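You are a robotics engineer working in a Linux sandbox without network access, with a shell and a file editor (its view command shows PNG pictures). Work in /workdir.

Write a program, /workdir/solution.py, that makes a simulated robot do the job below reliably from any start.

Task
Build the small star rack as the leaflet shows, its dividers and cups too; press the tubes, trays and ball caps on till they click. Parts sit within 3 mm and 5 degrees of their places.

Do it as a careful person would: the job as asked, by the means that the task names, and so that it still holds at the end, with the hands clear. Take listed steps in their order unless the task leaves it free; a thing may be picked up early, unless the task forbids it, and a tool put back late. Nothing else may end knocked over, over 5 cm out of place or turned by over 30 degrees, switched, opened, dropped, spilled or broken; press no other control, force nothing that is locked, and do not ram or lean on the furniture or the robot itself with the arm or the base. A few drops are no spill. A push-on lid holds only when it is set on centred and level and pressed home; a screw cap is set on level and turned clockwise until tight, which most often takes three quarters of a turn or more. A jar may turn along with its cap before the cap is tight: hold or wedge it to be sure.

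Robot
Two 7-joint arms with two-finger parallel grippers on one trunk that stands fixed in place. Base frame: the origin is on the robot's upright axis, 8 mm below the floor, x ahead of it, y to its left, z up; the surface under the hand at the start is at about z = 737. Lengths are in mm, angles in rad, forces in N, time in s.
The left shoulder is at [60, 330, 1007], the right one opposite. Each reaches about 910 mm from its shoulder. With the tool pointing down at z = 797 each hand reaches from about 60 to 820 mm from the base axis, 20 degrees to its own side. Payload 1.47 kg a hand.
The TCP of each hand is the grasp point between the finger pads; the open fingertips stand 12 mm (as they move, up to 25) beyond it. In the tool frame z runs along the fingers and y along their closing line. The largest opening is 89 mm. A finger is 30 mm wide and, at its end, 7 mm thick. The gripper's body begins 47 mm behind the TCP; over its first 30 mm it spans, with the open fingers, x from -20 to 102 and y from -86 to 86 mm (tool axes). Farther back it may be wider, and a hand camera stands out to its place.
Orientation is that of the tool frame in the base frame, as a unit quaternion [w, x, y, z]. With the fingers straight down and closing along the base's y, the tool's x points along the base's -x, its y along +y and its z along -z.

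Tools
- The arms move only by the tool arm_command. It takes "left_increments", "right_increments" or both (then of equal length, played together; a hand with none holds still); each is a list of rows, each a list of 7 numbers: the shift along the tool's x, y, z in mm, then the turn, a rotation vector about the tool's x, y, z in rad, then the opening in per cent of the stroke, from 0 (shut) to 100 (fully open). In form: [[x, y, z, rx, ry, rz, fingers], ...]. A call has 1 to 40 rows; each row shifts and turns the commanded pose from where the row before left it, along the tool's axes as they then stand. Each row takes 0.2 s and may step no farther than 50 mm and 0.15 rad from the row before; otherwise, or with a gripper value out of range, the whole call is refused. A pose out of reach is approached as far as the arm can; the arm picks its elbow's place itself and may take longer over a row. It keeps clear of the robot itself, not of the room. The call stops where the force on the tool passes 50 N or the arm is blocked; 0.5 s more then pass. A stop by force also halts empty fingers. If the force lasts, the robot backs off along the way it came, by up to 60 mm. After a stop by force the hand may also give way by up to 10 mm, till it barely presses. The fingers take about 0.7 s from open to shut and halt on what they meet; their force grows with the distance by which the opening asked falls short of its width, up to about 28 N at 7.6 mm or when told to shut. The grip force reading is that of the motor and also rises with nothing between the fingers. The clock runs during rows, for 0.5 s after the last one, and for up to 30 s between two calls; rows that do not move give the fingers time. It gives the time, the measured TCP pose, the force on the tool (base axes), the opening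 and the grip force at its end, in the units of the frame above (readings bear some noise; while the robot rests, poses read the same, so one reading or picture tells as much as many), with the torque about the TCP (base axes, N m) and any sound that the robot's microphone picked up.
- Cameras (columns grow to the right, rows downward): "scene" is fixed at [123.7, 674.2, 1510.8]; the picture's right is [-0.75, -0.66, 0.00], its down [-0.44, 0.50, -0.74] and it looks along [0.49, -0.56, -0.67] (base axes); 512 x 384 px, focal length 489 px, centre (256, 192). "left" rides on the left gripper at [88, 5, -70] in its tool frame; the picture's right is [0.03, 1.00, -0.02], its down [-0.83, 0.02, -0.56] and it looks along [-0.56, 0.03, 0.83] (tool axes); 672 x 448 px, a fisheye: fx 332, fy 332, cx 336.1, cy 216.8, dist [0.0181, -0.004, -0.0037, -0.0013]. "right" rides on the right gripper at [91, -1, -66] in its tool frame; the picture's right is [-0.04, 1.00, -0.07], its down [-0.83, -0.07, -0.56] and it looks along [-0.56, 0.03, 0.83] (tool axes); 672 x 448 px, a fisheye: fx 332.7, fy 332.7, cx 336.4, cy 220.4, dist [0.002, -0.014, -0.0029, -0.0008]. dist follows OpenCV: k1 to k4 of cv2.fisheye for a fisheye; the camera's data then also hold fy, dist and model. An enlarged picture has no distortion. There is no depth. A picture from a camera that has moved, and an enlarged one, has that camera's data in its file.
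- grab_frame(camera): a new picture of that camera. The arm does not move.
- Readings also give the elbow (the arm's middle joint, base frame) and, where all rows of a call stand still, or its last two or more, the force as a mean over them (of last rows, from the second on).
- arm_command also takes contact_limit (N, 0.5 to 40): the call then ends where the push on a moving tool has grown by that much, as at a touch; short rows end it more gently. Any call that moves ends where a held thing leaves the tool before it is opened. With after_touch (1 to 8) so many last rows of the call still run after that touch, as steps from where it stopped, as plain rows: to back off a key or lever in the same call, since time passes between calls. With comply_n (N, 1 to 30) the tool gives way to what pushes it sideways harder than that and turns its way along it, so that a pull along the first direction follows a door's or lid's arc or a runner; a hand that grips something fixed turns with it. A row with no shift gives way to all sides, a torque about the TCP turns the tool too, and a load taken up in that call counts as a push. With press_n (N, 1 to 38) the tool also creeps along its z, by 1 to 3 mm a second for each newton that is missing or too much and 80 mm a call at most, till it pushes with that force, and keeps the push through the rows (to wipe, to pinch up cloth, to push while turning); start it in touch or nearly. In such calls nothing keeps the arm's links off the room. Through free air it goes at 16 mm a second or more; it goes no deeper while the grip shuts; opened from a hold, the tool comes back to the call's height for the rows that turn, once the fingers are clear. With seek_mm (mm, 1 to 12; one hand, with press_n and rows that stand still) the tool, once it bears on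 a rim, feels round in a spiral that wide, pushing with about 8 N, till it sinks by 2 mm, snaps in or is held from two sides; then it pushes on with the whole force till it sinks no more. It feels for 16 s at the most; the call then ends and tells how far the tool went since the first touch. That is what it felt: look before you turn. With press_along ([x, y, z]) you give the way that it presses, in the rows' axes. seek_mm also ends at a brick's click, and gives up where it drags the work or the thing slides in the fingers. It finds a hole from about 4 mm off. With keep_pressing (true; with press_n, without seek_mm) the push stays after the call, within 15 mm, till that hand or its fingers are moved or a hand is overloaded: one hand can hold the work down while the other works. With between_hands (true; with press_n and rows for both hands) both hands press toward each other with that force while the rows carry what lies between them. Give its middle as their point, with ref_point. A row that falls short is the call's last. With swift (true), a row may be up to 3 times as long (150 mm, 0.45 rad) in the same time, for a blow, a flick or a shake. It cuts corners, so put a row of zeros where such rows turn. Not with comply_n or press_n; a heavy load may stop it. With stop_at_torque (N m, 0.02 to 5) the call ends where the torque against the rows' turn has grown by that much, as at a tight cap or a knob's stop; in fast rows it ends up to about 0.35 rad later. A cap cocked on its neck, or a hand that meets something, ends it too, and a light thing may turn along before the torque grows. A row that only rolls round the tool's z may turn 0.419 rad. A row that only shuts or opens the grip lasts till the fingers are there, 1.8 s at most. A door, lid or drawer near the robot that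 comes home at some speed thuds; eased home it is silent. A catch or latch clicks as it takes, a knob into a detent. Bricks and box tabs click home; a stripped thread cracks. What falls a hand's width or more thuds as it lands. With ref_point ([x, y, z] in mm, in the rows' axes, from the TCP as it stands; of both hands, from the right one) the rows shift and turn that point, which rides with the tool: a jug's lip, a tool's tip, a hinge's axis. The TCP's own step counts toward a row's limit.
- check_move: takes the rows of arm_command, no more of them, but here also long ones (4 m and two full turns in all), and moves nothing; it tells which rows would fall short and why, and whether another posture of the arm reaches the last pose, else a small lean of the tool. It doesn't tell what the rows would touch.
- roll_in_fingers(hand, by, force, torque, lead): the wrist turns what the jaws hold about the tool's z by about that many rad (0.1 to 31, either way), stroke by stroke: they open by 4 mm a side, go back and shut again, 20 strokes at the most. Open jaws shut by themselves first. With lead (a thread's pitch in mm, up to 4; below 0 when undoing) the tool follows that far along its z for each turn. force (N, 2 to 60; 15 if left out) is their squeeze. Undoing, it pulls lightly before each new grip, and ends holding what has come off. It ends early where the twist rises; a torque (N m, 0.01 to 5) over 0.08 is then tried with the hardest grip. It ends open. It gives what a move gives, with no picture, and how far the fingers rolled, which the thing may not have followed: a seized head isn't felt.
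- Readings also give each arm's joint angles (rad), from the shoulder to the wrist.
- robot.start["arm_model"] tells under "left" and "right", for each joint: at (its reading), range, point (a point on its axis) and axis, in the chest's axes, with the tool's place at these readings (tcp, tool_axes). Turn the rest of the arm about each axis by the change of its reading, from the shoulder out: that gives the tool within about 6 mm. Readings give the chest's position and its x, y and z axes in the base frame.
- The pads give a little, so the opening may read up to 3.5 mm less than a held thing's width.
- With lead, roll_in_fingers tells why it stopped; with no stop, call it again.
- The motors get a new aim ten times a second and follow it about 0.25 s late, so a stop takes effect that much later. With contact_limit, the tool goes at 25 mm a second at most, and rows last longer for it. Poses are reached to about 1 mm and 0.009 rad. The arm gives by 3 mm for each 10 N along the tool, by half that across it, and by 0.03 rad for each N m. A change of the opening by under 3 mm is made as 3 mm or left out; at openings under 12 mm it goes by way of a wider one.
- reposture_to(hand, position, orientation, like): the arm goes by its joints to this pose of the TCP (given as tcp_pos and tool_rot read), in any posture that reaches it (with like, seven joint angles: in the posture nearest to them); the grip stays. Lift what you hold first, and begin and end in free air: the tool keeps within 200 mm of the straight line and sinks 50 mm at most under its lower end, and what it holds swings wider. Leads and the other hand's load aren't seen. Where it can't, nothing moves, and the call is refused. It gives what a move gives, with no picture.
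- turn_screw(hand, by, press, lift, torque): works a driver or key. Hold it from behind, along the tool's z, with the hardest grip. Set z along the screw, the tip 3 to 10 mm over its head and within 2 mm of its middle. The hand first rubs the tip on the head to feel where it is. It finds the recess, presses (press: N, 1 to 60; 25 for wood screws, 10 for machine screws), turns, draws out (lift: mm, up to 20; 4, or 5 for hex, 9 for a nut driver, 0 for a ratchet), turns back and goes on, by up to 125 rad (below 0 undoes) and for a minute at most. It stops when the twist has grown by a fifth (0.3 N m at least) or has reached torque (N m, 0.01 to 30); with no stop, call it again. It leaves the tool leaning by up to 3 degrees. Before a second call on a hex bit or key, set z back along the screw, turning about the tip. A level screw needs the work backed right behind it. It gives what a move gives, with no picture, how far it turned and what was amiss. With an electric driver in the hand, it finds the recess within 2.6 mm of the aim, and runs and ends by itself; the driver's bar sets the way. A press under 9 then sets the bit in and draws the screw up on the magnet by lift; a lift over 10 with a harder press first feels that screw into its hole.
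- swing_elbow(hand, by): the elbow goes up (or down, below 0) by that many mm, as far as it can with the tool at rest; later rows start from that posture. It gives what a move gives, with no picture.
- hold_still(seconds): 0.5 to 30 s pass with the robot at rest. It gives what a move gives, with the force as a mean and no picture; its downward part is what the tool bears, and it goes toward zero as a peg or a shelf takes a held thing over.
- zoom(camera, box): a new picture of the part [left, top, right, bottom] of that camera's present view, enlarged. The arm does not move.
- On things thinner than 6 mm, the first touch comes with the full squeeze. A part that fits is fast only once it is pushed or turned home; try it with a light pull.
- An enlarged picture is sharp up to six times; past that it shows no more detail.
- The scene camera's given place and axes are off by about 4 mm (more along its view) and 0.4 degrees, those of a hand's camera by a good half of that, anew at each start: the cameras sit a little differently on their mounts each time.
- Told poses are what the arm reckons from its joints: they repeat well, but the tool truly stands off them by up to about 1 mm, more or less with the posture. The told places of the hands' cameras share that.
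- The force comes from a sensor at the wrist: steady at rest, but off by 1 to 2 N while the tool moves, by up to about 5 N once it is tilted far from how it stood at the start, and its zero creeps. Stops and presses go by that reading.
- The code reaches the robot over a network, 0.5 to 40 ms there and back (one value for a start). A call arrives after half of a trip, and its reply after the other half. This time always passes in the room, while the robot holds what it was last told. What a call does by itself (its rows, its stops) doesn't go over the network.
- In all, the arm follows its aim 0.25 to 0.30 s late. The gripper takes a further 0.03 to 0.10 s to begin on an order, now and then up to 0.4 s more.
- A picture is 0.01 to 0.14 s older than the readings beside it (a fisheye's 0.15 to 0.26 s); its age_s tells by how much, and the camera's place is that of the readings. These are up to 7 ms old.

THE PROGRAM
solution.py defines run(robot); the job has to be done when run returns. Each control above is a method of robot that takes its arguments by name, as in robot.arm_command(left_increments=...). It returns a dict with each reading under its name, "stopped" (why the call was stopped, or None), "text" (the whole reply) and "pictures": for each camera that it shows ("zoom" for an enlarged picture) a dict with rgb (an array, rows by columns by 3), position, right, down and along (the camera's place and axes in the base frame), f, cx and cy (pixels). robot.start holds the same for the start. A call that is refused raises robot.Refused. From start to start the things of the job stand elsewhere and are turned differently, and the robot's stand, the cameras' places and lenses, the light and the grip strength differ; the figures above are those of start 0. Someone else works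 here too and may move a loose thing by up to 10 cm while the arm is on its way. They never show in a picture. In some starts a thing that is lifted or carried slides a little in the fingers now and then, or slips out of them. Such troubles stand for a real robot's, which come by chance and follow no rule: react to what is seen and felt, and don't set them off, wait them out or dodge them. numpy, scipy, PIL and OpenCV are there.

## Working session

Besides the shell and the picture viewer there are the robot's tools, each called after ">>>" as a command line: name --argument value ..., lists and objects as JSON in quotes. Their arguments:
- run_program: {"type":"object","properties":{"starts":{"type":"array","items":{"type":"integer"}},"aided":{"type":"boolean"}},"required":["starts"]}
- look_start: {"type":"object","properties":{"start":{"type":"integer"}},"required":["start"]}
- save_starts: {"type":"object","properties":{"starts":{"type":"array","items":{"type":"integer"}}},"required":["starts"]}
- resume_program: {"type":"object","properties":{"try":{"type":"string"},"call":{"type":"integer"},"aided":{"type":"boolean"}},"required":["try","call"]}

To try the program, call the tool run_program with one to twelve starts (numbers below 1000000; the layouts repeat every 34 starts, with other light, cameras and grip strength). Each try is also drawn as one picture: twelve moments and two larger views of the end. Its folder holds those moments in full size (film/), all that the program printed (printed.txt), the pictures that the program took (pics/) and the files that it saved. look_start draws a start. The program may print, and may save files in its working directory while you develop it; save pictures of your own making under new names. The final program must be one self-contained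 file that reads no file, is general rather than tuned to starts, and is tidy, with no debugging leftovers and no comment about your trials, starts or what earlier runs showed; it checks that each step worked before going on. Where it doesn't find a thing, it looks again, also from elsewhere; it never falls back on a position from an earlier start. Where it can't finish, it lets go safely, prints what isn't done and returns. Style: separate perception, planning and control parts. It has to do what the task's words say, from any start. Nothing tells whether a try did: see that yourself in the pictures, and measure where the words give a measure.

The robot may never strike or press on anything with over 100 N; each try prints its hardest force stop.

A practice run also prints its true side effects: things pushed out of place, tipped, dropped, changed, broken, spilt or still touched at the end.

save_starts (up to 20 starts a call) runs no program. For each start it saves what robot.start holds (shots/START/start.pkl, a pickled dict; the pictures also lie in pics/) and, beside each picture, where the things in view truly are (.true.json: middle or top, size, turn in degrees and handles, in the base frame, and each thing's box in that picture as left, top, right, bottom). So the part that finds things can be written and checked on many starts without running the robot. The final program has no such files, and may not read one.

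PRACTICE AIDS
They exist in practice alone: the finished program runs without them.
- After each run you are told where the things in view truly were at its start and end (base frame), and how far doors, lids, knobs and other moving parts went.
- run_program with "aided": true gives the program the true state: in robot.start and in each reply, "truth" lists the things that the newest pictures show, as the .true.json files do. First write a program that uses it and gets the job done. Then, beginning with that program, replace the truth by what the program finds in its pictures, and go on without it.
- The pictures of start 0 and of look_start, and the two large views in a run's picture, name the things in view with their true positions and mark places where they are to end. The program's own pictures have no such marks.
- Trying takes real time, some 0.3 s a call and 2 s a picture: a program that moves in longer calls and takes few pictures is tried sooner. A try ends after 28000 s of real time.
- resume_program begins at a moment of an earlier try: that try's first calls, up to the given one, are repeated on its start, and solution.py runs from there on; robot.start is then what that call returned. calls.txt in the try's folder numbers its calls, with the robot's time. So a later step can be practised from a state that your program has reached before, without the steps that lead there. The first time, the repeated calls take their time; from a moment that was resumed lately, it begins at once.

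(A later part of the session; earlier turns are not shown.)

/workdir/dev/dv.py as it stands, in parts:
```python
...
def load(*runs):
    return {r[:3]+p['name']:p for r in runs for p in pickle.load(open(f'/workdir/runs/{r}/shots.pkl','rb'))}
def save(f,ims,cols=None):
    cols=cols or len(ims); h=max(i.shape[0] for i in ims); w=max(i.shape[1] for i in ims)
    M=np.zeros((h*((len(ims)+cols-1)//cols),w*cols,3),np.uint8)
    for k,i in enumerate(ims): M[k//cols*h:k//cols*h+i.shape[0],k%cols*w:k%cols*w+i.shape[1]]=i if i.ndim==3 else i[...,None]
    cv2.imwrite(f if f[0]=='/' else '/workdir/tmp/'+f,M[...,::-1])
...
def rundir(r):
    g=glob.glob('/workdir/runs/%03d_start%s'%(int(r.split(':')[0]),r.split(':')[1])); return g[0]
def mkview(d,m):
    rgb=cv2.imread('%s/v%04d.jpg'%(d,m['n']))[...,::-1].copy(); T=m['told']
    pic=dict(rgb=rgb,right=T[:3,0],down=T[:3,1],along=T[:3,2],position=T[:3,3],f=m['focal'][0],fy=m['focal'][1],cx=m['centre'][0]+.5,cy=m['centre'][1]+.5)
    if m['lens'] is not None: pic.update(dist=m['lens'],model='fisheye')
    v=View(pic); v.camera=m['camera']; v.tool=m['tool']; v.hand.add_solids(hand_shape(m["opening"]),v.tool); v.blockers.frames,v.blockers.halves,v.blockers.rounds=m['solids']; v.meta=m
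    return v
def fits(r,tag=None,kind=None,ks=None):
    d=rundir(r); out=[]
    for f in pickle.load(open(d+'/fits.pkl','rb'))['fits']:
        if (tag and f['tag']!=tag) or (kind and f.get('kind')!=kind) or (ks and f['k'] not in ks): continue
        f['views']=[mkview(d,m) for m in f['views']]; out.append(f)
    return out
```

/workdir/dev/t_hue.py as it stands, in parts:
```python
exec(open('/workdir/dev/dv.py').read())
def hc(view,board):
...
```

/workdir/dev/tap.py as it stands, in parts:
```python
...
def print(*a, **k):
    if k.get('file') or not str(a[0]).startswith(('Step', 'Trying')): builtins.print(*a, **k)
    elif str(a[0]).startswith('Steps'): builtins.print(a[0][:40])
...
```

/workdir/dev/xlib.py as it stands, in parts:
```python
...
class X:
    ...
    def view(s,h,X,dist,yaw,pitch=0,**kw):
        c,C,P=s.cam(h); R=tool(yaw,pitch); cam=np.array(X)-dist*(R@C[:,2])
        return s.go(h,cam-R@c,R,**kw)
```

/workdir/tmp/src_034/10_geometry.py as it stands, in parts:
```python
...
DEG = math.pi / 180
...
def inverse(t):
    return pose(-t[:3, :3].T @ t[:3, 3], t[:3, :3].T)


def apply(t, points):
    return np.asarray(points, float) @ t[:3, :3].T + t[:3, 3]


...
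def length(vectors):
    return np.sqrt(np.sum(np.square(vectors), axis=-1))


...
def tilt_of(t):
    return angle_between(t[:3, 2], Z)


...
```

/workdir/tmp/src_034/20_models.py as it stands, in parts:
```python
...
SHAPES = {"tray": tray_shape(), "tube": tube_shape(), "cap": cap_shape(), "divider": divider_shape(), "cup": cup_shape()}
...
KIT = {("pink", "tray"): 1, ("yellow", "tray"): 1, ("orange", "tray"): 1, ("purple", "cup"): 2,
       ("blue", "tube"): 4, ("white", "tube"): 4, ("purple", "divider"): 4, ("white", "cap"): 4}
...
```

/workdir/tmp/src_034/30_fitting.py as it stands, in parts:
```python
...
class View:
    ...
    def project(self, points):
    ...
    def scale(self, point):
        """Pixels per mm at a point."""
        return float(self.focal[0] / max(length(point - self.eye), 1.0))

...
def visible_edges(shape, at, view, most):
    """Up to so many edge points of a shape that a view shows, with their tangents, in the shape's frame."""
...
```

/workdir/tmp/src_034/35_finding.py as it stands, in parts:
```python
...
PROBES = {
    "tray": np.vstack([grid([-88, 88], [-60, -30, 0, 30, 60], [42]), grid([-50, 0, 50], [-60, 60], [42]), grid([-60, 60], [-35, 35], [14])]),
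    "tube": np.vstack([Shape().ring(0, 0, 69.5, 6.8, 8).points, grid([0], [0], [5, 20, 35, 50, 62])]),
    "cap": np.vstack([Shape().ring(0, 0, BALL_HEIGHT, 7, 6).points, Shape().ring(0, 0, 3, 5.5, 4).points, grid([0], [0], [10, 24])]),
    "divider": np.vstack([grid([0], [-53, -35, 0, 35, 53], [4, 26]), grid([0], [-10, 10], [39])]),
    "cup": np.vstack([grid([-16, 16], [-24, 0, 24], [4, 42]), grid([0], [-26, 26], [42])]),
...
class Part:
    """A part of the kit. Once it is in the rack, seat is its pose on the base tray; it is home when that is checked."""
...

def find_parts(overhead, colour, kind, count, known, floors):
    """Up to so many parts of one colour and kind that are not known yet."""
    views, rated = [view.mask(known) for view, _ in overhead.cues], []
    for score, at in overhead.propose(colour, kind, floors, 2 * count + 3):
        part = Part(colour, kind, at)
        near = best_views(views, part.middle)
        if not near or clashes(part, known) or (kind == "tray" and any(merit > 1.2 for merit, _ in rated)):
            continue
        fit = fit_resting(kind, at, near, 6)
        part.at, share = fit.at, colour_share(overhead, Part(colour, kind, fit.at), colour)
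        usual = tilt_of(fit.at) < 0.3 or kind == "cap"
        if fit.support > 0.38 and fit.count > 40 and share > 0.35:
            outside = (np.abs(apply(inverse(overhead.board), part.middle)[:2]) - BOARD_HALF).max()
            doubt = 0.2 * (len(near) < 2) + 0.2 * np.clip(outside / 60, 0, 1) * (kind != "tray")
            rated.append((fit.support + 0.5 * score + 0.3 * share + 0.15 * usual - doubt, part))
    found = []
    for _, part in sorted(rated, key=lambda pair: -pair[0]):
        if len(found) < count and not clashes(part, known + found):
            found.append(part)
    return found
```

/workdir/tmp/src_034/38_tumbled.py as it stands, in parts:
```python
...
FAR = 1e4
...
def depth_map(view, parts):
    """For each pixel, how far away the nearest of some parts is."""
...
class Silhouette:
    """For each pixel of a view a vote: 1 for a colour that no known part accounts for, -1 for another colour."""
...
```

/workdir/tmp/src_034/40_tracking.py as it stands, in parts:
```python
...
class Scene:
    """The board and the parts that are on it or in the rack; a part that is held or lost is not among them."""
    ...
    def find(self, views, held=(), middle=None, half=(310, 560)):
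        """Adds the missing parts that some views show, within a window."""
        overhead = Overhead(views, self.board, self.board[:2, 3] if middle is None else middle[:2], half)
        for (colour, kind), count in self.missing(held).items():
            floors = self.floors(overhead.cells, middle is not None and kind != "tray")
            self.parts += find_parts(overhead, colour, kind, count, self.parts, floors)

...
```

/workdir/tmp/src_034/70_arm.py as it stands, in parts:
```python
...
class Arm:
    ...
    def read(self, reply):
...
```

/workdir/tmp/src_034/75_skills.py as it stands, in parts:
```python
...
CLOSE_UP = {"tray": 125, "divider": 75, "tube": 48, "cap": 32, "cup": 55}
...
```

```bash
cd /workdir && cat > dev/t_phantom.py <<'E'
exec(open('/workdir/dev/dv.py').read())
# every logged find is replayed with one more of each small sort wanted; extra finds are phantoms
def stats(sils,part):
    tot=np.zeros(5); worst=[]
    for s in sils:
        depth=depth_map(s.view,[part]); covered=(depth<FAR).astype(np.uint8)
        inside=cv2.erode(covered,np.ones((3,3)))>0
        away=cv2.distanceTransform(1-covered,cv2.DIST_L2,3)
        band=(away>1.5)&(away<3+4*s.view.scale(part.middle))&(s.votes!=0)
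        seen=inside&(s.votes!=0)&(depth<s.depth+4)
        row=[inside.sum(),seen.sum(),np.maximum(s.votes[seen],0).sum(),band.sum(),np.maximum(s.votes[band],0).sum()]
        tot+=row
    return tot[1]/(tot[0]+1),tot[2]/(tot[1]+1),tot[4]/(tot[3]+1)
src=open('/workdir/src/35_finding.py').read(); src=src[src.index('def find_parts'):]
src=src.replace("            rated.append(","            part.near=near; part.info=(score,fit.support,share,outside,len(near),fit.count)\n            rated.append(")
src=src.replace("    return found","    for p in found: p.info+=stats([Silhouette(v,overhead.board,colour,known) for v in p.near],p)\n    return found")
exec(src)
for s in KIT:
    if s[1]!='tray': KIT[s]+=1
rows=[]
for r in sys.argv[1:]:
    d=rundir(r); F=[f for f in pickle.load(open(d+'/fits.pkl','rb'))['fits'] if f['tag']=='find']
    F=[f for k,f in enumerate(F) if f['new'] or k%4==1][:12]
    for f in F:
        views=[mkview(d,m) for m in f['views']]; sc=Scene(); sc.board=f['board']
        for c,k,at,seat in f['parts']: p=Part(c,k,at); p.seat=seat; sc.parts.append(p)
        n=len(sc.parts); sc.find(views,(),*f['args'])
        for p in sc.parts[n:]:
            old=any(q[1]==p.kind and length(Part(*q).middle-p.middle)<15 for q in f['new'])
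            rows.append((r,f['k'],str(p),old,p.middle,tilt_of(p.at)/DEG,p.info,apply(inverse(sc.board),p.middle),p.at,[v.meta for v in p.near]))
pickle.dump(rows,open('/workdir/tmp/ph_%s.pkl'%sys.argv[1].replace(':','_'),'wb'))
E
cat > dev/t_ph2.py <<'E'
import pickle,glob,numpy as np
rows=[r for f in glob.glob('/workdir/tmp/ph_*.pkl') for r in pickle.load(open(f,'rb'))]
np.set_printoptions(precision=2,suppress=True,linewidth=170)
for name in sorted({r[2] for r in rows}):
    for first in (True,False):
        a=np.array([r[6][6:] for r in rows if r[2]==name and r[3] and (r[1]==1)==first])
        if len(a): print(name,'survey' if first else 'later',len(a),'vis',np.percentile(a[:,0],[0,5,50]),'fill',np.percentile(a[:,1],[0,5,50]),'halo',np.percentile(a[:,2],[100,95,50]),'diff',np.percentile(a[:,1]-a[:,2],[0,5,50]))
ex=[r for r in rows if not r[3]]
print(len(ex))
for r in sorted(ex,key=lambda r:(r[6][8]-r[6][7]))[:36]: print('%-6s f%-3d %-14s t%-3d sc%.2f s%.2f sh%.2f out%4d n%d c%-4d vis%.2f fill%.2f halo%.2f'%(r[0],r[1],r[2],r[5],*r[6]),r[7].round().astype(int))
E
rm -f tmp/ph_*; (OMP_NUM_THREADS=1 timeout 570 python dev/t_phantom.py 34:68 34:70 34:72 34:74 34:75 34:76 34:77 34:78 34:79 34:87 & OMP_NUM_THREADS=1 timeout 570 python dev/t_phantom.py 31:1 31:3 31:7 31:12 31:15 31:16 31:17 31:18 31:19 31:39; wait); python dev/t_ph2.py
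```

```text
blue tube survey 80 vis [0.86 0.96 1.  ] fill [0.3  0.48 0.66] halo [0.08 0.07 0.  ] diff [0.28 0.48 0.65]
orange tray survey 20 vis [0.99 0.99 1.  ] fill [0.55 0.57 0.84] halo [0.06 0.   0.  ] diff [0.55 0.57 0.84]
orange tray later 2 vis [0.99 0.99 1.  ] fill [0.73 0.74 0.81] halo [0. 0. 0.] diff [0.73 0.74 0.81]
pink tray survey 20 vis [0.92 0.95 1.  ] fill [0.94 0.96 0.99] halo [0.03 0.02 0.  ] diff [0.93 0.94 0.99]
pink tray later 1 vis [1. 1. 1.] fill [1. 1. 1.] halo [0. 0. 0.] diff [1. 1. 1.]
purple cup survey 59 vis [0.84 0.95 1.  ] fill [0.79 0.81 0.91] halo [0.23 0.16 0.  ] diff [0.62 0.68 0.9 ]
purple cup later 10 vis [1. 1. 1.] fill [0.88 0.89 0.99] halo [0.28 0.27 0.09] diff [0.68 0.69 0.85]
purple divider survey 79 vis [0.85 0.88 1.  ] fill [0.46 0.5  0.79] halo [0.18 0.09 0.01] diff [0.42 0.5  0.78]
purple divider later 2 vis [0.52 0.55 0.76] fill [0.99 1.   1.  ] halo [0.02 0.02 0.01] diff [0.98 0.98 0.99]
white cap survey 66 vis [0.79 0.87 1.  ] fill [0.47 0.57 0.77] halo [0.21 0.08 0.  ] diff [0.36 0.54 0.75]
white cap later 6 vis [0.48 0.56 0.97] fill [0.54 0.55 0.69] halo [0.2  0.15 0.  ] diff [0.46 0.48 0.65]
white tube survey 80 vis [0.7  0.89 1.  ] fill [0.2  0.3  0.47] halo [0.25 0.1  0.02] diff [0.2  0.28 0.44]
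white tube later 2 vis [0.99 0.99 0.99] fill [0.92 0.92 0.92] halo [0. 0. 0.] diff [0.92 0.92 0.92]
yellow tray survey 19 vis [0.99 0.99 1.  ] fill [0.42 0.54 0.84] halo [0.17 0.02 0.  ] diff [0.42 0.54 0.81]
169
34:79  f20  white cap      t82  sc0.95 s0.75 sh1.00 out -98 n1 c46   vis0.06 fill0.90 halo0.00 [-77 255  10]
34:79  f119 white cap      t82  sc0.88 s0.73 sh0.99 out-102 n1 c97   vis0.99 fill0.89 halo0.02 [-72 256  10]
34:72  f112 white tube     t0   sc0.98 s0.40 sh0.98 out  14 n1 c111  vis1.00 fill0.97 halo0.12 [-190 -126   48]
34:79  f77  white cap      t82  sc0.90 s0.82 sh0.94 out -99 n1 c99   vis1.00 fill0.85 halo0.00 [-75 257  10]
34:79  f41  white cap      t82  sc0.88 s0.66 sh0.97 out -97 n2 c142  vis0.44 fill0.83 halo0.03 [-78 256  10]
31:12  f126 white tube     t0   sc0.91 s0.56 sh0.94 out-120 n1 c106  vis1.00 fill0.86 halo0.08 [  51 -279   56]
34:79  f30  white cap      t82  sc0.93 s0.78 sh0.91 out -99 n2 c186  vis1.00 fill0.77 halo0.00 [-75 257  10]
34:75  f16  white cap      t83  sc0.75 s0.71 sh1.00 out  30 n1 c42   vis0.41 fill0.93 halo0.16 [-205  -34    2]
31:7   f47  white cap      t82  sc0.64 s0.73 sh0.61 out  41 n1 c75   vis0.93 fill0.76 halo0.03 [-217   92    2]
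34:72  f112 white cap      t82  sc0.91 s0.59 sh0.96 out  41 n1 c98   vis1.00 fill0.89 halo0.21 [-217   98    2]
31:1   f123 white tube     t0   sc0.88 s0.40 sh0.92 out-123 n1 c114  vis0.08 fill0.89 halo0.24 [ 51 145  56]
34:79  f51  white cap      t82  sc0.76 s0.72 sh0.87 out  54 n1 c128  vis1.00 fill0.75 halo0.11 [-230   52    2]
34:79  f19  white cap      t82  sc0.86 s0.59 sh1.00 out 106 n1 c124  vis0.83 fill0.95 halo0.32 [281  51   2]
34:72  f1   blue tube      t90  sc0.68 s0.48 sh0.50 out  36 n2 c479  vis0.91 fill0.71 halo0.08 [-211  -95    0]
31:19  f8   white cap      t83  sc0.80 s0.68 sh1.00 out  34 n1 c96   vis0.99 fill0.94 halo0.32 [-209   57    2]
34:78  f123 white cap      t83  sc0.73 s0.54 sh0.97 out  37 n1 c133  vis0.96 fill0.81 halo0.23 [-212 -346    2]
34:79  f7   white cap      t83  sc0.73 s0.51 sh0.88 out  50 n1 c96   vis1.00 fill0.78 halo0.21 [-225  279    2]
31:18  f159 white cap      t82  sc0.73 s0.72 sh0.74 out  50 n1 c54   vis0.32 fill0.57 halo0.00 [-225  -85    2]
34:79  f52  white cap      t82  sc0.84 s0.68 sh0.83 out -93 n1 c128  vis1.00 fill0.74 halo0.18 [-81 262  10]
31:15  f102 white cap      t82  sc0.81 s0.79 sh0.98 out  50 n1 c107  vis0.61 fill0.65 halo0.10 [-215  451    2]
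34:79  f11  purple cup     t90  sc0.49 s0.43 sh0.70 out 161 n2 c93   vis1.00 fill0.86 halo0.36 [336  43  20]
34:87  f14  purple divider t0   sc0.80 s0.51 sh0.81 out  30 n1 c463  vis0.99 fill0.80 halo0.31 [-206   62   11]
34:75  f4   white tube     t0   sc0.60 s0.46 sh0.94 out-128 n1 c98   vis0.61 fill0.58 halo0.10 [-47  -5  56]
34:87  f14  purple cup     t90  sc0.70 s0.71 sh0.72 out -74 n1 c188  vis0.92 fill0.89 halo0.41 [-101   66   28]
34:79  f11  white cap      t83  sc0.75 s0.55 sh0.84 out 107 n2 c96   vis1.00 fill1.00 halo0.52 [282  47   2]
34:79  f30  white tube     t0   sc0.81 s0.40 sh0.79 out 111 n2 c515  vis0.93 fill0.86 halo0.39 [287  39  48]
31:7   f47  purple cup     t89  sc0.66 s0.47 sh0.58 out -14 n1 c158  vis1.00 fill0.71 halo0.24 [-160 -126   28]
34:72  f112 white cap      t82  sc0.73 s0.54 sh0.83 out  47 n1 c96   vis1.00 fill0.86 halo0.39 [-223   27    2]
31:18  f159 blue tube      t90  sc0.75 s0.51 sh0.94 out  33 n1 c181  vis1.00 fill0.92 halo0.46 [-208 -318    0]
34:79  f77  purple cup     t90  sc0.63 s0.63 sh0.66 out   2 n1 c142  vis1.00 fill0.68 halo0.22 [-178   26   20]
34:78  f145 white tube     t89  sc0.63 s0.48 sh0.69 out  54 n1 c257  vis1.00 fill0.66 halo0.21 [-229  -54    0]
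31:19  f8   purple cup     t89  sc0.57 s0.39 sh0.45 out-111 n1 c93   vis0.97 fill0.60 halo0.15 [ -64 -113   28]
34:77  f1   white tube     t90  sc0.68 s0.40 sh0.67 out-130 n4 c703  vis1.00 fill0.44 halo0.00 [ 45 154   9]
34:79  f52  purple cup     t90  sc0.61 s0.42 sh0.57 out-164 n1 c137  vis0.75 fill0.65 halo0.22 [-11  67  44]
34:79  f77  purple divider t0   sc0.64 s0.42 sh0.65 out  -9 n1 c276  vis0.69 fill0.70 halo0.28 [-166   74   19]
34:75  f1   white tube     t90  sc0.74 s0.59 sh0.75 out -17 n3 c576  vis0.72 fill0.46 halo0.04 [ -93 -383    8]
```

```bash
cd /workdir && W=135 ./lg 34 70 1040 1275 | grep -v "feel\| F \|settle\|register\|STEP" | head -42
```

```text
1046.5 #784 FINISH
1046.5 #785 rack f140 True s0.87 moved [0.2 0.1 0.5] r[0.1 0 -0.] tilt 0.23
1046.5 #786 seated purple cup f141 s0.78 n537 off [-1.4 0.1 -1.1] r[-0.3 2 -0.3]
1046.5 #786 pick? purple cup [420 309 765.] left grasp 2 w2 lean 0 slant -0.00 cost 1.6
1060.1 #792 refit purple cup f142 False s0.22 [420.3 308.9 739.1] tilt 0 moved [0 0 0.] r[0 0 0.]
1060.1 #792 STUDY
1080.2 #804 tumbled f143 purple [454 323.2 747.3] purple cup [458 325 763.] t178 s0.64
1080.2 #804 RECOVER the purple cup does not lie as it seemed to
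1086.9 #808 refit purple cup f144 True s0.90 [458.3 323.9 781.5] tilt 179 moved [-0.9 -0.6 -7.3] r[-0.2 -0.7 -0.2]
1086.9 #808 pick? purple cup [458 324 756.] None
1086.9 #808 RELAY purple cup
1086.9 #808 pick? purple cup [458 324 756.] left grasp 110 w56 lean 29 slant -0.01 cost 5.5
1102.2 #812 refit purple cup f145 False s0.50 [458.3 323.9 781.5] tilt 179 moved [0 0 0.] r[0 0 0.]
1102.2 #812 STUDY
1120.9 #824 tumbled f146 purple [473.6 304 745.2] purple cup [458 325 761.] t177 s0.72
1120.9 #824 RECOVER the purple cup does not lie as it seemed to
1127.1 #828 refit purple cup f147 True s0.54 [459.7 321.6 786.6] tilt 178 moved [2.2 -4.4 0.1] r[-0.2 0.2 0.]
1127.1 #828 pick? purple cup [460 321 761.] None
1127.1 #828 RELAY purple cup
1127.1 #828 pick? purple cup [460 321 761.] left grasp 114 w56 lean 32 slant 0.00 cost 5.7
1131.9 #832 refit purple cup f148 False s0.49 [459.7 321.6 786.6] tilt 178 moved [0 0 0.] r[0 0 0.]
1131.9 #832 STUDY
1153.8 #842 reposture_to
1169.3 #850 tumbled f149 purple [474.3 303.2 745.1] purple cup [458 325 761.] t177 s0.68
1169.3 #850 RECOVER the purple cup does not lie as it seemed to
1175.7 #854 refit purple cup f150 True s0.54 [460 321.7 787.] tilt 178 moved [2.6 -4.2 0.2] r[0.4 0.1 0.]
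1175.7 #854 pick? purple cup [461 321 761.] None
1175.7 #854 RELAY purple cup
1175.7 #854 pick? purple cup [461 321 761.] left grasp 119 w56 lean 32 slant 0.01 cost 5.8
1180.4 #858 refit purple cup f151 False s0.50 [460 321.7 787.] tilt 178 moved [0 0 0.] r[0 0 0.]
1180.4 #858 STUDY
1199.1 #870 tumbled f152 purple [474.1 303.1 745.1] purple cup [458 325 761.] t177 s0.61
1199.1 #870 RECOVER the purple cup does not lie as it seemed to
1205.3 #874 refit purple cup f153 True s0.57 [459.5 321.2 786.6] tilt 177 moved [2.1 -4.4 0.] r[0.4 -0.5 -0.]
1205.3 #874 pick? purple cup [461 321 761.] None
1205.3 #874 RELAY purple cup
1205.3 #874 pick? purple cup [461 321 761.] left grasp 120 w56 lean 32 slant 0.03 cost 6.0
1209.8 #878 refit purple cup f154 False s0.50 [459.5 321.2 786.6] tilt 177 moved [0 0 0.] r[0 0 0.]
1209.8 #878 STUDY
1228.4 #890 tumbled f155 purple [474.6 303.3 745.1] purple cup [458 324 761.] t175 s0.56
1228.4 #890 RECOVER the purple cup does not lie as it seemed to
1234.6 #894 refit purple cup f156 False s0.46 [456.7 325 786.6] tilt 176 moved [0 0 0.] r[0 0 0.]
```

```bash
cd /workdir && cat > dev/fc.py <<'E'
exec(open('/workdir/dev/dv.py').read())
# usage: fc.py RUN:START k[r]... ; crops round the fitted part in every view of logged fits
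ims=[]; H=int(os.environ.get("H",230))
for a in sys.argv[1:]:
    if ':' in a: r=a; continue
    raw=a.endswith('r'); k=int(a.rstrip('r'))
    for f in fits(r,ks=[k]):
        kind,at=(f['kind'],f['at']) if 'kind' in f else f['new'][0][1:3]
        mid=apply(at,PROBES[kind].mean(0))
        for v in f['views'][-4:]:
            c=v.project(mid); R=(CLOSE_UP[kind]+float(os.environ.get('M',8)))*v.scale(mid); s=H/2/R
            im=cv2.warpAffine(v.rgb,np.array([[s,0,H/2-s*c[0]],[0,s,H/2-s*c[1]]]),(H,H),flags=cv2.INTER_CUBIC if s>1 else cv2.INTER_AREA)
            im=(255*(im/255)**0.75).astype(np.uint8)
            if not raw:
                p,t=visible_edges(SHAPES[kind],at,v,300)
                for q in np.rint((v.project(apply(at,p))-c)*s+H/2).astype(int) if len(p) else []: cv2.circle(im,(int(q[0]),int(q[1])),0,(0,255,255),-1)
            cv2.putText(im,'f%d %s'%(k,f['tag']),(5,15),0,.45,(255,255,255)); ims.append(im)
save('a.png',ims,min(len(ims),1400//H))
E
python dev/fc.py 34:70 143r 144r 145r 143 144 145; W=135 ./lg 34 70 1234 1300 | grep -v "feel\| F \|settle\|register\|STEP" | head -12
```

```text
1234.6 #894 refit purple cup f156 False s0.46 [456.7 325 786.6] tilt 176 moved [0 0 0.] r[0 0 0.]
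1234.6 #894 STUDY
1252.8 #905 tumbled f157 purple [458.7 323.3 749.2] purple cup [459 324 765.] t0 s0.63
1252.8 #905 RECOVER the purple cup does not lie as it seemed to
1252.8 #905 pick? purple cup [459 324 765.] left grasp 2 w2 lean 0 slant 0.00 cost 1.1
1262.1 #909 refit purple cup f158 True s0.83 [459.2 324.5 739.6] tilt 0 moved [0 0.3 0.3] r[-0.4 -0.3 0.]
1262.1 #909 pick? purple cup [459 325 765.] left grasp 2 w2 lean 0 slant -0.01 cost 1.2
1271.4 #915 held cup f159 s0.84 n257 moved [-0.9 -0.4 -0.1] r[0.1 0.3 0.1]
1271.4 #915 SEAT
1277.9 #918 rack f160 True s0.90 moved [-0.1 -0.1 0.8] r[0 0 -0.2] tilt 0.25
1277.9 #918 held cup f161 s0.77 n258 moved [0.4 -0.2 -0.6] r[-0.1 -0.2 -0.1]
1290.0 #928 FINISH
```

View /workdir/tmp/a.png

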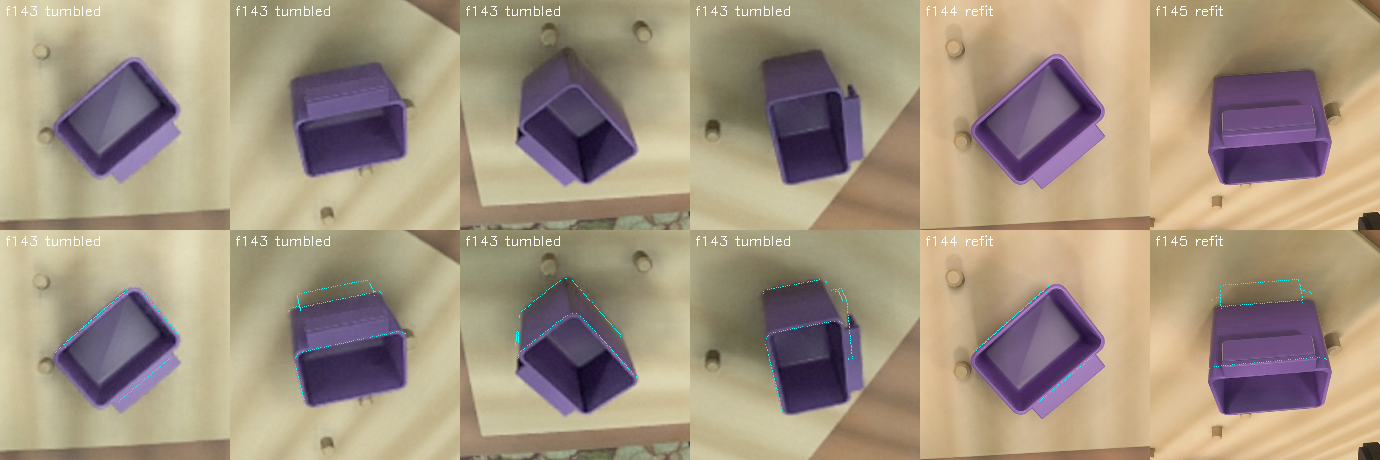

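```bash
cd /workdir && sed -n '/^def cup_shape/,/^SYMM/p' src/20_models.py; sed -n '/^def divider_shape/,/^def tube/p' src/20_models.py;  sed -n '/^def visible_edges/,/^def edge_terms/p' src/30_fitting.py; sed -n '/^def edge_support/,/^def /p' src/30_fitting.py; sed -n '/^class Shape/,$p' src/10_geometry.py | grep -v '^$' | head -130
```

```text
def cup_shape():
    """The hook is on the side of -x."""
    shape = Shape().box((-17.2, 17.2), (-26.3, 26.3), (0, 2))
    shape.edge(rounded_rectangle(19, 28, 5, Z * 45.3), True).edge(rounded_rectangle(17.2, 26.3, 3.5, Z * 45.5), True)
    shape.edge(rounded_rectangle(19, 28, 5, Z * 1.2), True)
    for side in (-1, 1):
        shape.box((side * 17.2, side * 19), (-24, 24), (0, 45.5)).box((-15, 15), (side * 26.3, side * 28), (0, 45.5))
        shape.edge([(-24, side * 20, HOOK_LIP), (-24, side * 20, HOOK_UNDERSIDE), (-19.5, side * 20, HOOK_UNDERSIDE)])
        for end in (-1, 1):
            shape.solid((side * 16.8, end * 25.8, 22.75), (0.9, 2.6, 22.75), axes=turn(Z * side * end * math.pi / 4))
    shape.box((-26.6, -19), (-20, 20), (HOOK_UNDERSIDE, 45.5)).box((-26, -24), (-20, 20), (HOOK_LIP, HOOK_UNDERSIDE))
    shape.edge([(-20, -20, 45.5), (-26.6, -20, 45.5), (-26.6, 20, 45.5), (-20, 20, 45.5)])
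    return shape.edge([(-26, -20, 43), (-26, -20, HOOK_LIP), (-26, 20, HOOK_LIP), (-26, 20, 43)])


def board_shape():
    """The board that the kit lies on; its origin is the middle of its top."""
    a, b = BOARD_HALF
    shape = Shape().box((-a, a), (-b, b), (-BOARD_THICKNESS, 0))
    return shape.edge([(a, b, 0), (-a, b, 0), (-a, -b, 0), (a, -b, 0)], True, 5.0)


def stands_shape():
    """The small blocks and pegs that are fixed to the board."""
    shape = Shape()
    for x, y in itertools.product((-85, -135), (-115, -35, 35, 115)):
        shape.box((x - 10, x + 10), (y - 7, y + 7), (0, 13))
    for side, y in itertools.product((-1, 1), (195, 245, 295, 345)):
        shape.rod(-45, side * y, (0, 13), 6, False)
    return shape


SHAPES = {"tray": tray_shape(), "tube": tube_shape(), "cap": cap_shape(), "divider": divider_shape(), "cup": cup_shape()}
BOARD, STANDS = board_shape(), stands_shape()
SKINS = {kind: shape.skin(1.0) for kind, shape in SHAPES.items()}
HULLS = {kind: shape.skin(9.0) for kind, shape in SHAPES.items()}
ROUND = ("tube", "cap")
# The moves that bring each kind onto itself.
SYMMETRIES = {"tray": spins(2), "divider": spins(2), "cup": spins(1), "cap": spins(24),
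def divider_shape():
    half = [(56.5, 0), (57.9, 2), (57.9, 30), (20, 30), (15, DIVIDER_HEIGHT)]
    contour = half + [(-y, z) for y, z in half[::-1]]
    shape = Shape().box((-1.55, 1.55), (-57.9, 57.9), (0, 30)).box((-1.55, 1.55), (-15, 15), (30, DIVIDER_HEIGHT))
    shape.box((-1.55, 1.55), (-17.5, 17.5), (30, 36.5))
    for x in (-1.55, 1.55):
        shape.edge([(x, y, z) for y, z in contour], True)
    for y, z in contour:
        shape.edge([(-1.55, y, z), (1.55, y, z)])
    return shape


def cup_shape():
    """The hook is on the side of -x."""
    shape = Shape().box((-17.2, 17.2), (-26.3, 26.3), (0, 2))
    shape.edge(rounded_rectangle(19, 28, 5, Z * 45.3), True).edge(rounded_rectangle(17.2, 26.3, 3.5, Z * 45.5), True)
    shape.edge(rounded_rectangle(19, 28, 5, Z * 1.2), True)
    for side in (-1, 1):
        shape.box((side * 17.2, side * 19), (-24, 24), (0, 45.5)).box((-15, 15), (side * 26.3, side * 28), (0, 45.5))
        shape.edge([(-24, side * 20, HOOK_LIP), (-24, side * 20, HOOK_UNDERSIDE), (-19.5, side * 20, HOOK_UNDERSIDE)])
        for end in (-1, 1):
            shape.solid((side * 16.8, end * 25.8, 22.75), (0.9, 2.6, 22.75), axes=turn(Z * side * end * math.pi / 4))
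    shape.box((-26.6, -19), (-20, 20), (HOOK_UNDERSIDE, 45.5)).box((-26, -24), (-20, 20), (HOOK_LIP, HOOK_UNDERSIDE))
    shape.edge([(-20, -20, 45.5), (-26.6, -20, 45.5), (-26.6, 20, 45.5), (-20, 20, 45.5)])
    return shape.edge([(-26, -20, 43), (-26, -20, HOOK_LIP), (-26, 20, HOOK_LIP), (-26, 20, 43)])


def board_shape():
    """The board that the kit lies on; its origin is the middle of its top."""
    a, b = BOARD_HALF
    shape = Shape().box((-a, a), (-b, b), (-BOARD_THICKNESS, 0))
    return shape.edge([(a, b, 0), (-a, b, 0), (-a, -b, 0), (a, -b, 0)], True, 5.0)


def stands_shape():
    """The small blocks and pegs that are fixed to the board."""
    shape = Shape()
    for x, y in itertools.product((-85, -135), (-115, -35, 35, 115)):
        shape.box((x - 10, x + 10), (y - 7, y + 7), (0, 13))
    for side, y in itertools.product((-1, 1), (195, 245, 295, 345)):
        shape.rod(-45, side * y, (0, 13), 6, False)
    return shape


SHAPES = {"tray": tray_shape(), "tube": tube_shape(), "cap": cap_shape(), "divider": divider_shape(), "cup": cup_shape()}
BOARD, STANDS = board_shape(), stands_shape()
SKINS = {kind: shape.skin(1.0) for kind, shape in SHAPES.items()}
HULLS = {kind: shape.skin(9.0) for kind, shape in SHAPES.items()}
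ROUND = ("tube", "cap")
# The moves that bring each kind onto itself.
SYMMETRIES = {"tray": spins(2), "divider": spins(2), "cup": spins(1), "cap": spins(24),
              "tube": np.concatenate([spins(24), pose(Z * TUBE_LENGTH, turn(Y * math.pi)) @ spins(24)])}


def nearest_like(kind, goal, at):
    """Of the poses in which a part looks as it does at a goal, the one nearest to a given pose."""
    goal = max(goal @ SYMMETRIES[kind], key=lambda other: np.sum(other[:3, :3] * at[:3, :3]))
    return pose(goal[:3, 3], swing(at[:3, 2], goal[:3, 2]) @ at[:3, :3]) if kind in ROUND else goal


def offset_between(kind, a, b):
    """How far the most displaced point of a part is apart in two poses."""
    return length(apply(nearest_like(kind, a, b), HULLS[kind]) - apply(b, HULLS[kind])).max()


class Step:
    """A step of the leaflet: parts of one colour and kind, and their seats in the frame of the base tray."""

    def __init__(self, colour, kind, tier, seats):
        self.colour, self.kind, self.tier = colour, kind, tier
        self.seats = [shifted(seat, Z * tier * TIER) for seat in seats]

    def takes(self, part):
        return (part.colour, part.kind) == (self.colour, self.kind)


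ON_POSTS = [pose((x, y, RIM)) for x, y in POSTS]
IN_OUTER_SLOTS = [pose((x, 0, FLOOR_TOP)) for x in (-SLOT_PITCH, SLOT_PITCH)]
IN_MIDDLE_SLOT = [pose(Z * FLOOR_TOP)]
ON_SHORT_WALLS = [level_pose(0, 0, 0, yaw) @ pose((POSTS[0, 0] - HOOK_GAP_X, 0, RIM - HOOK_UNDERSIDE)) for yaw in (0, math.pi)]
LEAFLET = [
    Step("pink", "tray", 0, [pose()]),
    Step("purple", "divider", 0, IN_OUTER_SLOTS),
    Step("white", "tube", 0, ON_POSTS),
    Step("yellow", "tray", 1, [pose()]),
    Step("purple", "divider", 1, IN_MIDDLE_SLOT),
    Step("blue", "tube", 1, ON_POSTS),
    Step("orange", "tray", 2, [pose()]),
    Step("purple", "divider", 2, IN_MIDDLE_SLOT),
    Step("white", "cap", 2, ON_POSTS),
    Step("purple", "cup", 2, ON_SHORT_WALLS),
]
# What the kit holds, with the parts that are easiest to tell apart first.
KIT = {("pink", "tray"): 1, ("yellow", "tray"): 1, ("orange", "tray"): 1, ("purple", "cup"): 2,
       ("blue", "tube"): 4, ("white", "tube"): 4, ("purple", "divider"): 4, ("white", "cap"): 4}


def fingertip(opening):
    """How far the fingertips stand beyond the TCP at an opening; they swing on 55 mm links."""
    return math.sqrt(55 ** 2 - (35.47 - (STROKE - opening) / 2) ** 2) - 30.04


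def finger_shape(opening):
    """Both finger plates with their pads, in the tool frame."""
    shape, tip = Shape(), fingertip(opening)
    for side in (-1, 1):
        face, inner, outer = (side * (opening / 2 + depth) for depth in (0.0, 2.0, 7.0))
        shape.edge(rounded_rectangle(14.55, 20.4, 2.9, np.array((0, face, tip - 21.8)), X, Z), True)
        shape.box((-14.5, 14.5), (face, inner), (tip - 39.3, tip - 4.3)).box((-11.6, 11.6), (face, inner), (tip - 42.2, tip - 1.4))
        for y in (inner, outer):
            nose = rounded_rectangle(15.9, 21, 4, np.array((0, y, tip - 21)), X, Z)[:8]
            shape.edge([(15.9, y, tip - 40)] + nose + [(-15.9, y, tip - 40)])
        shape.box((-15.9, 15.9), (inner, outer), (tip - 42, tip - 4)).box((-11.9, 11.9), (inner, outer), (tip - 4, tip))
        shape.box((-9.5, 9.5), (outer, side * (opening / 2 + 13.5)), (tip - 44, tip - 10))
        shape.flanks.append((np.array((11.9, inner, tip - 4)), np.array((11.9, outer, tip - 4)), 4.0))
    return shape


def hand_shape(opening, mount=None):
    """The hand as solids in the tool frame; with the pose of its camera there, that camera too."""
    shape, tip = finger_shape(opening), fingertip(opening)
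    elbow = np.array((44 + 0.42 * opening, -43 - 0.25 * opening))
    for side in (-1, 1):
        knuckle = np.array((opening / 2 + 11, tip - 44))
        span = elbow - knuckle
        centre = (knuckle + elbow) / 2
        shape.solid((0, side * centre[0], centre[1]), (14, length(span) / 2 + 9, 10),
                    axes=turn(X * side * math.atan2(span[1], span[0])))
    shape.box((-27, 27), (-52, 52), (-80, -47)).box((-35, 35), (-52, 52), (-148, -80)).box((-57, -34), (-18, 18), (-119, -77))
    shape.rod(0, 0, (-185, -148), 42, False).box((-12, 12), (-54, 54), (-175, -152))
    if mount is not None:
        shape.solid(apply(mount, (0, 0, -14)), (13, 13, 12), axes=mount[:3, :3])
        shape.solid((60, mount[1, 3], -103), (34, 6, 6), axes=turn(Y * -32 * DEG))
    return shape


def visible_edges(shape, at, view, most):
    """Up to so many edge points of a shape that a view shows, with their tangents, in the shape's frame."""
    eye = apply(inverse(at), view.eye)
    points, tangents = shape.outline(eye)
    facing = length(np.cross(unit(points - eye), tangents)) > 0.3
    chosen = np.flatnonzero(view.holds(view.project(apply(at, points)), 5) & facing)
    chosen = np.random.default_rng(0).permutation(chosen)[:2 * most]
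    chosen = chosen[~shape.hides(points[chosen], eye)]
    chosen = chosen[~view.blockers.hides(apply(at, points[chosen]), view.eye, 1.0)][:most]
    return points[chosen], tangents[chosen]


def edge_geometry(view, points, tangents):
    """Pixels of edge points, their normals in the picture, and the points' slopes."""
    slopes = view.slopes(points)
    along = unit((slopes @ tangents[..., None])[..., 0])
    return view.project(points), along[:, ::-1] * (1, -1), slopes


def find_edges(view, pixels, normals, reach):
    """Offset along each normal to the likeliest edge within reach (px), and how clear that edge is (0 to 1)."""
    offsets = np.arange(-math.ceil(2 * reach) - 2, math.ceil(2 * reach) + 3) * 0.5
    line = pixels[:, None] + offsets[:, None] * normals[:, None]
    aside = (normals[:, ::-1] * (1, -1))[:, None]
    profile = sum(sample(view.tones, line + k * aside, cv2.INTER_CUBIC) for k in (-1, 0, 1)) / 3
    strength = length(profile[:, 2:] - profile[:, :-2])
    before, middle, after = strength[:, :-2], strength[:, 1:-1], strength[:, 2:]
    offsets = offsets[2:-2]
    merit = np.sqrt(middle) * np.exp(-(offsets / reach) ** 2) * ((middle >= before) & (middle > after))
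    rows, best = np.arange(len(pixels)), merit.argmax(1)
    before, middle, after = before[rows, best], middle[rows, best], after[rows, best]
    fine = 0.25 * (before - after) / np.minimum(before - 2 * middle + after, -1e-6)
    clear = middle ** 2 / (middle ** 2 + 0.25 ** 2) * (merit[rows, best] > 0)
    return offsets[best] + np.clip(fine, -0.25, 0.25), clear


class Freedom:
    """The ways a pose may be wrong: shifts along and turns about the axes of a frame, with their likely sizes."""

    def __init__(self, frame, shifts, turns):
        self.frame = frame
        self.sizes = np.maximum(np.r_[shifts, np.multiply(turns, DEG)], 1e-6)

    def motion(self, change):
        return self.frame @ pose(change[:3], turn(change[3:])) @ inverse(self.frame)

    def slopes(self, points):
        """How points move with each of the six changes: points by 3 by 6."""
        axes = self.frame[:3, :3]
        turns = np.stack([np.cross(axis, points - self.frame[:3, 3]) for axis in axes.T], -1)
        return np.concatenate([np.broadcast_to(axes, turns.shape), turns], -1)


class Fit:
    """A fitted pose; support is the share of the visible edge points that lie on an edge of the pictures."""

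    def __init__(self, at, support=0.0, count=0):
        self.at, self.support, self.count = at, support, count


def search_pose(shape, at, views, frame, shifts, turns, step=1.0):
    """The best of a grid of poses around a guess; shifts (mm) and turns (degrees) give the grid's reach."""
    freedom = Freedom(frame, shifts, turns)
    seen = [(view, *visible_edges(shape, at, view, 300)) for view in views]
    seen = [(view, apply(at, points), tangents @ at[:3, :3].T) for view, points, tangents in seen if len(points) > 5]
    if not seen:
        return at
    levers = np.sqrt(np.mean(np.sum(freedom.slopes(np.vstack([s[1] for s in seen])) ** 2, 1), 0))
    reaches = np.r_[shifts, np.multiply(turns, DEG)]
    changes = grid(*[steps(reach, step / max(lever, 1e-3)) for reach, lever in zip(reaches, levers)])
    score = np.zeros(len(changes))
    for view, points, tangents in seen:
        pixels, normals, slopes = edge_geometry(view, points, tangents)
        moves = (slopes @ freedom.slopes(points)).reshape(-1, 6).astype(np.float32)
        field = cv2.GaussianBlur(view.field(), (0, 0), max(0.5, 0.45 * step * view.scale(points.mean(0))))
        wanted = np.stack([normals[:, 0] ** 2 - normals[:, 1] ** 2, 2 * normals[:, 0] * normals[:, 1]], -1).astype(np.float32)
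        for first in range(0, len(changes), 4000):
            batch = changes[first:first + 4000].astype(np.float32)
            moved = (batch @ moves.T).reshape(len(batch), -1, 2) + pixels.astype(np.float32)
            score[first:first + 4000] += sample(field, moved).reshape(len(batch), -1) @ wanted.ravel()
    score *= 1 - 0.03 * np.sum((changes / freedom.sizes) ** 2, 1)
    return freedom.motion(changes[score.argmax()]) @ at


def edge_terms(view, points, tangents, reach):
def edge_support(shape, at, views, most=500, tolerance=0.35):
    """A Fit that tells how much of the shape's outline the views confirm at this pose, within a tolerance (mm)."""
    votes = []
    for view in views:
        points, tangents = visible_edges(shape, at, view, most)
        if len(points):
            points = apply(at, points)
            pixels, normals, _ = edge_geometry(view, points, tangents @ at[:3, :3].T)
            reach = max(1.0, tolerance * view.scale(points.mean(0)))
            offsets, clear = find_edges(view, pixels, normals, 1.5 * reach)
            votes += list(clear * (np.abs(offsets) < reach))
    return Fit(at, float(np.mean(votes)) if votes else 0.0, len(votes))


def refine_pose(shape, at, views, freedom, prior=None, reaches=(1.5, 1.0, 0.6, 0.4), most=700):
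class Shape:
    """Solids (boxes, rods and balls) for hiding and clearance, and edges for fitting to pictures."""
    def __init__(self):
        self.frames = np.zeros((0, 4, 4))
        self.halves = np.zeros((0, 3))
        self.rounds = np.zeros((0, 3), bool)
        self.points = np.zeros((0, 3))
        self.tangents = np.zeros((0, 3))
        self.flanks = []
        self.domes = []
    def solid(self, centre, half, round_axes=(0, 0, 0), axes=None):
        self.frames = np.concatenate([self.frames, [pose(centre, axes)]])
        self.halves = np.vstack([self.halves, half])
        self.rounds = np.vstack([self.rounds, np.array(round_axes, bool)])
        return self
    def box(self, xs, ys, zs):
        spans = np.array([xs, ys, zs], float)
        return self.solid(spans.mean(1), np.abs(spans[:, 1] - spans[:, 0]) / 2)
    def rod(self, x, y, zs, radius, outlined=True):
        if outlined:
            self.flanks.append((np.array([x, y, zs[0]], float), np.array([x, y, zs[1]], float), radius))
        return self.solid((x, y, np.mean(zs)), (radius, radius, abs(zs[1] - zs[0]) / 2), (1, 1, 0))
    def ball(self, centre, radius):
        self.domes.append((np.array(centre, float), radius))
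        return self.solid(centre, [radius] * 3, (1, 1, 1))
    def edge(self, corners, closed=False, spacing=1.0):
        corners = np.array(corners, float)
        ends = np.roll(corners, -1, 0) if closed else corners[1:]
        for a, b in zip(corners, ends):
            count = max(1, round(length(b - a) / spacing))
            shares = (np.arange(count) + 0.5) / count
            self.points = np.vstack([self.points, a + shares[:, None] * (b - a)])
            self.tangents = np.vstack([self.tangents, np.tile(unit(b - a), (count, 1))])
        return self
    def ring(self, x, y, z, radius, count=40):
        angles = np.arange(count) * 2 * math.pi / count
        outward = np.outer(np.cos(angles), X) + np.outer(np.sin(angles), Y)
        self.points = np.vstack([self.points, (x, y, z) + radius * outward])
        self.tangents = np.vstack([self.tangents, np.cross(Z, outward)])
        return self
    def add_solids(self, other, at):
        self.frames = np.concatenate([self.frames, at @ other.frames])
        self.halves = np.vstack([self.halves, other.halves])
        self.rounds = np.vstack([self.rounds, other.rounds])
        return self
    def add(self, other, at):
        self.add_solids(other, at)
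        self.points = np.vstack([self.points, apply(at, other.points)])
        self.tangents = np.vstack([self.tangents, other.tangents @ at[:3, :3].T])
        self.flanks += [(apply(at, a), apply(at, b), radius) for a, b, radius in other.flanks]
        self.domes += [(apply(at, centre), radius) for centre, radius in other.domes]
        return self
    def distance(self, points):
        """Signed distance of each point from the nearest solid."""
        local = (points[None] - self.frames[:, None, :3, 3]) @ self.frames[:, :3, :3]
        rounds = self.rounds[:, None]
        radial = length(local * rounds)[..., None] - self.halves[:, None, :1]
        excess = np.where(rounds, np.where(X > 0, radial, -np.inf), np.abs(local) - self.halves[:, None])
        return (length(np.maximum(excess, 0)) + np.minimum(excess.max(-1), 0)).min(0)
    def hides(self, points, eye, grow=-0.12):
        """Whether a solid, grown by that much, lies between each point and the eye."""
        hidden = np.zeros(len(points), bool)
        if not len(self.frames) or not len(points):
            return hidden
        centres = self.frames[:, :3, 3] - eye
        radii = length(self.halves + max(grow, 0))
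        along = centres @ unit(points - eye).T
        passes = (along > -radii[:, None]) & (along ** 2 > (np.sum(centres ** 2, 1) - radii ** 2)[:, None])
        solids, rays = np.nonzero(passes)
        frames, rounds = self.frames[solids], self.rounds[solids]
        start = np.einsum("ni,nij->nj", points[rays] - frames[:, :3, 3], frames[:, :3, :3])
        way = np.einsum("ni,nij->nj", eye - points[rays], frames[:, :3, :3])
        way[np.abs(way) < 1e-9] = 1e-9
        halves = np.maximum(self.halves[solids] + grow, 0.01)
        near, far = (-halves - start) / way, (halves - start) / way
        enter, leave = np.minimum(near, far).max(-1), np.maximum(near, far).min(-1)
        start, way = start * rounds, way * rounds
        a, b = (way * way).sum(-1) + 1e-12, (start * way).sum(-1)
        square = b * b - a * ((start * start).sum(-1) - halves[:, 0] ** 2)
        root = np.sqrt(np.maximum(square, 0))
        enter, leave = np.maximum(enter, (-b - root) / a), np.minimum(leave, (-b + root) / a)
        hidden[rays[(square > 0) & (np.maximum(enter, 0) < np.minimum(leave, 1))]] = True
        return hidden
    def outline(self, eye):
        """Points and tangents of all edges, with the contours of round solids as seen from the eye."""
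        points, tangents = [self.points], [self.tangents]
        for a, b, radius in self.flanks:
            axis = unit(b - a)
            across = eye - a - axis * np.dot(eye - a, axis)
            ratio = radius / max(length(across), 1e-9)
            if ratio < 0.9:
                count = max(2, round(length(b - a)))
                line = a + np.outer((np.arange(count) + 0.5) / count, b - a) + radius * ratio * unit(across)
                side = radius * math.sqrt(1 - ratio ** 2) * np.cross(axis, unit(across))
                points += [line + side, line - side]
                tangents.append(np.tile(axis, (2 * count, 1)))
        for centre, radius in self.domes:
            ratio = min(radius / length(eye - centre), 0.9)
            rim = Shape().ring(0, 0, radius * ratio, radius * math.sqrt(1 - ratio ** 2), 64)
            axes = swing(Z, unit(eye - centre))
            points.append(centre + rim.points @ axes.T)
            tangents.append(rim.tangents @ axes.T)
        return np.vstack(points), np.vstack(tangents)
    def skin(self, spacing):
        """Points spread over the surface of every solid."""
        points = []
        for frame, half, rounds in zip(self.frames, self.halves, self.rounds):
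            local = grid(*[np.linspace(-1, 1, max(2 + r, math.ceil(2 * h / spacing) + 1)) for h, r in zip(half, rounds)])
            local = local[np.abs(local).max(1) > 0.999]
            if rounds.any():
                local[:, rounds] = unit(local[:, rounds]) * np.abs(local[:, rounds]).max(1)[:, None]
            points.append(apply(frame, local * half))
        return np.vstack(points)
```

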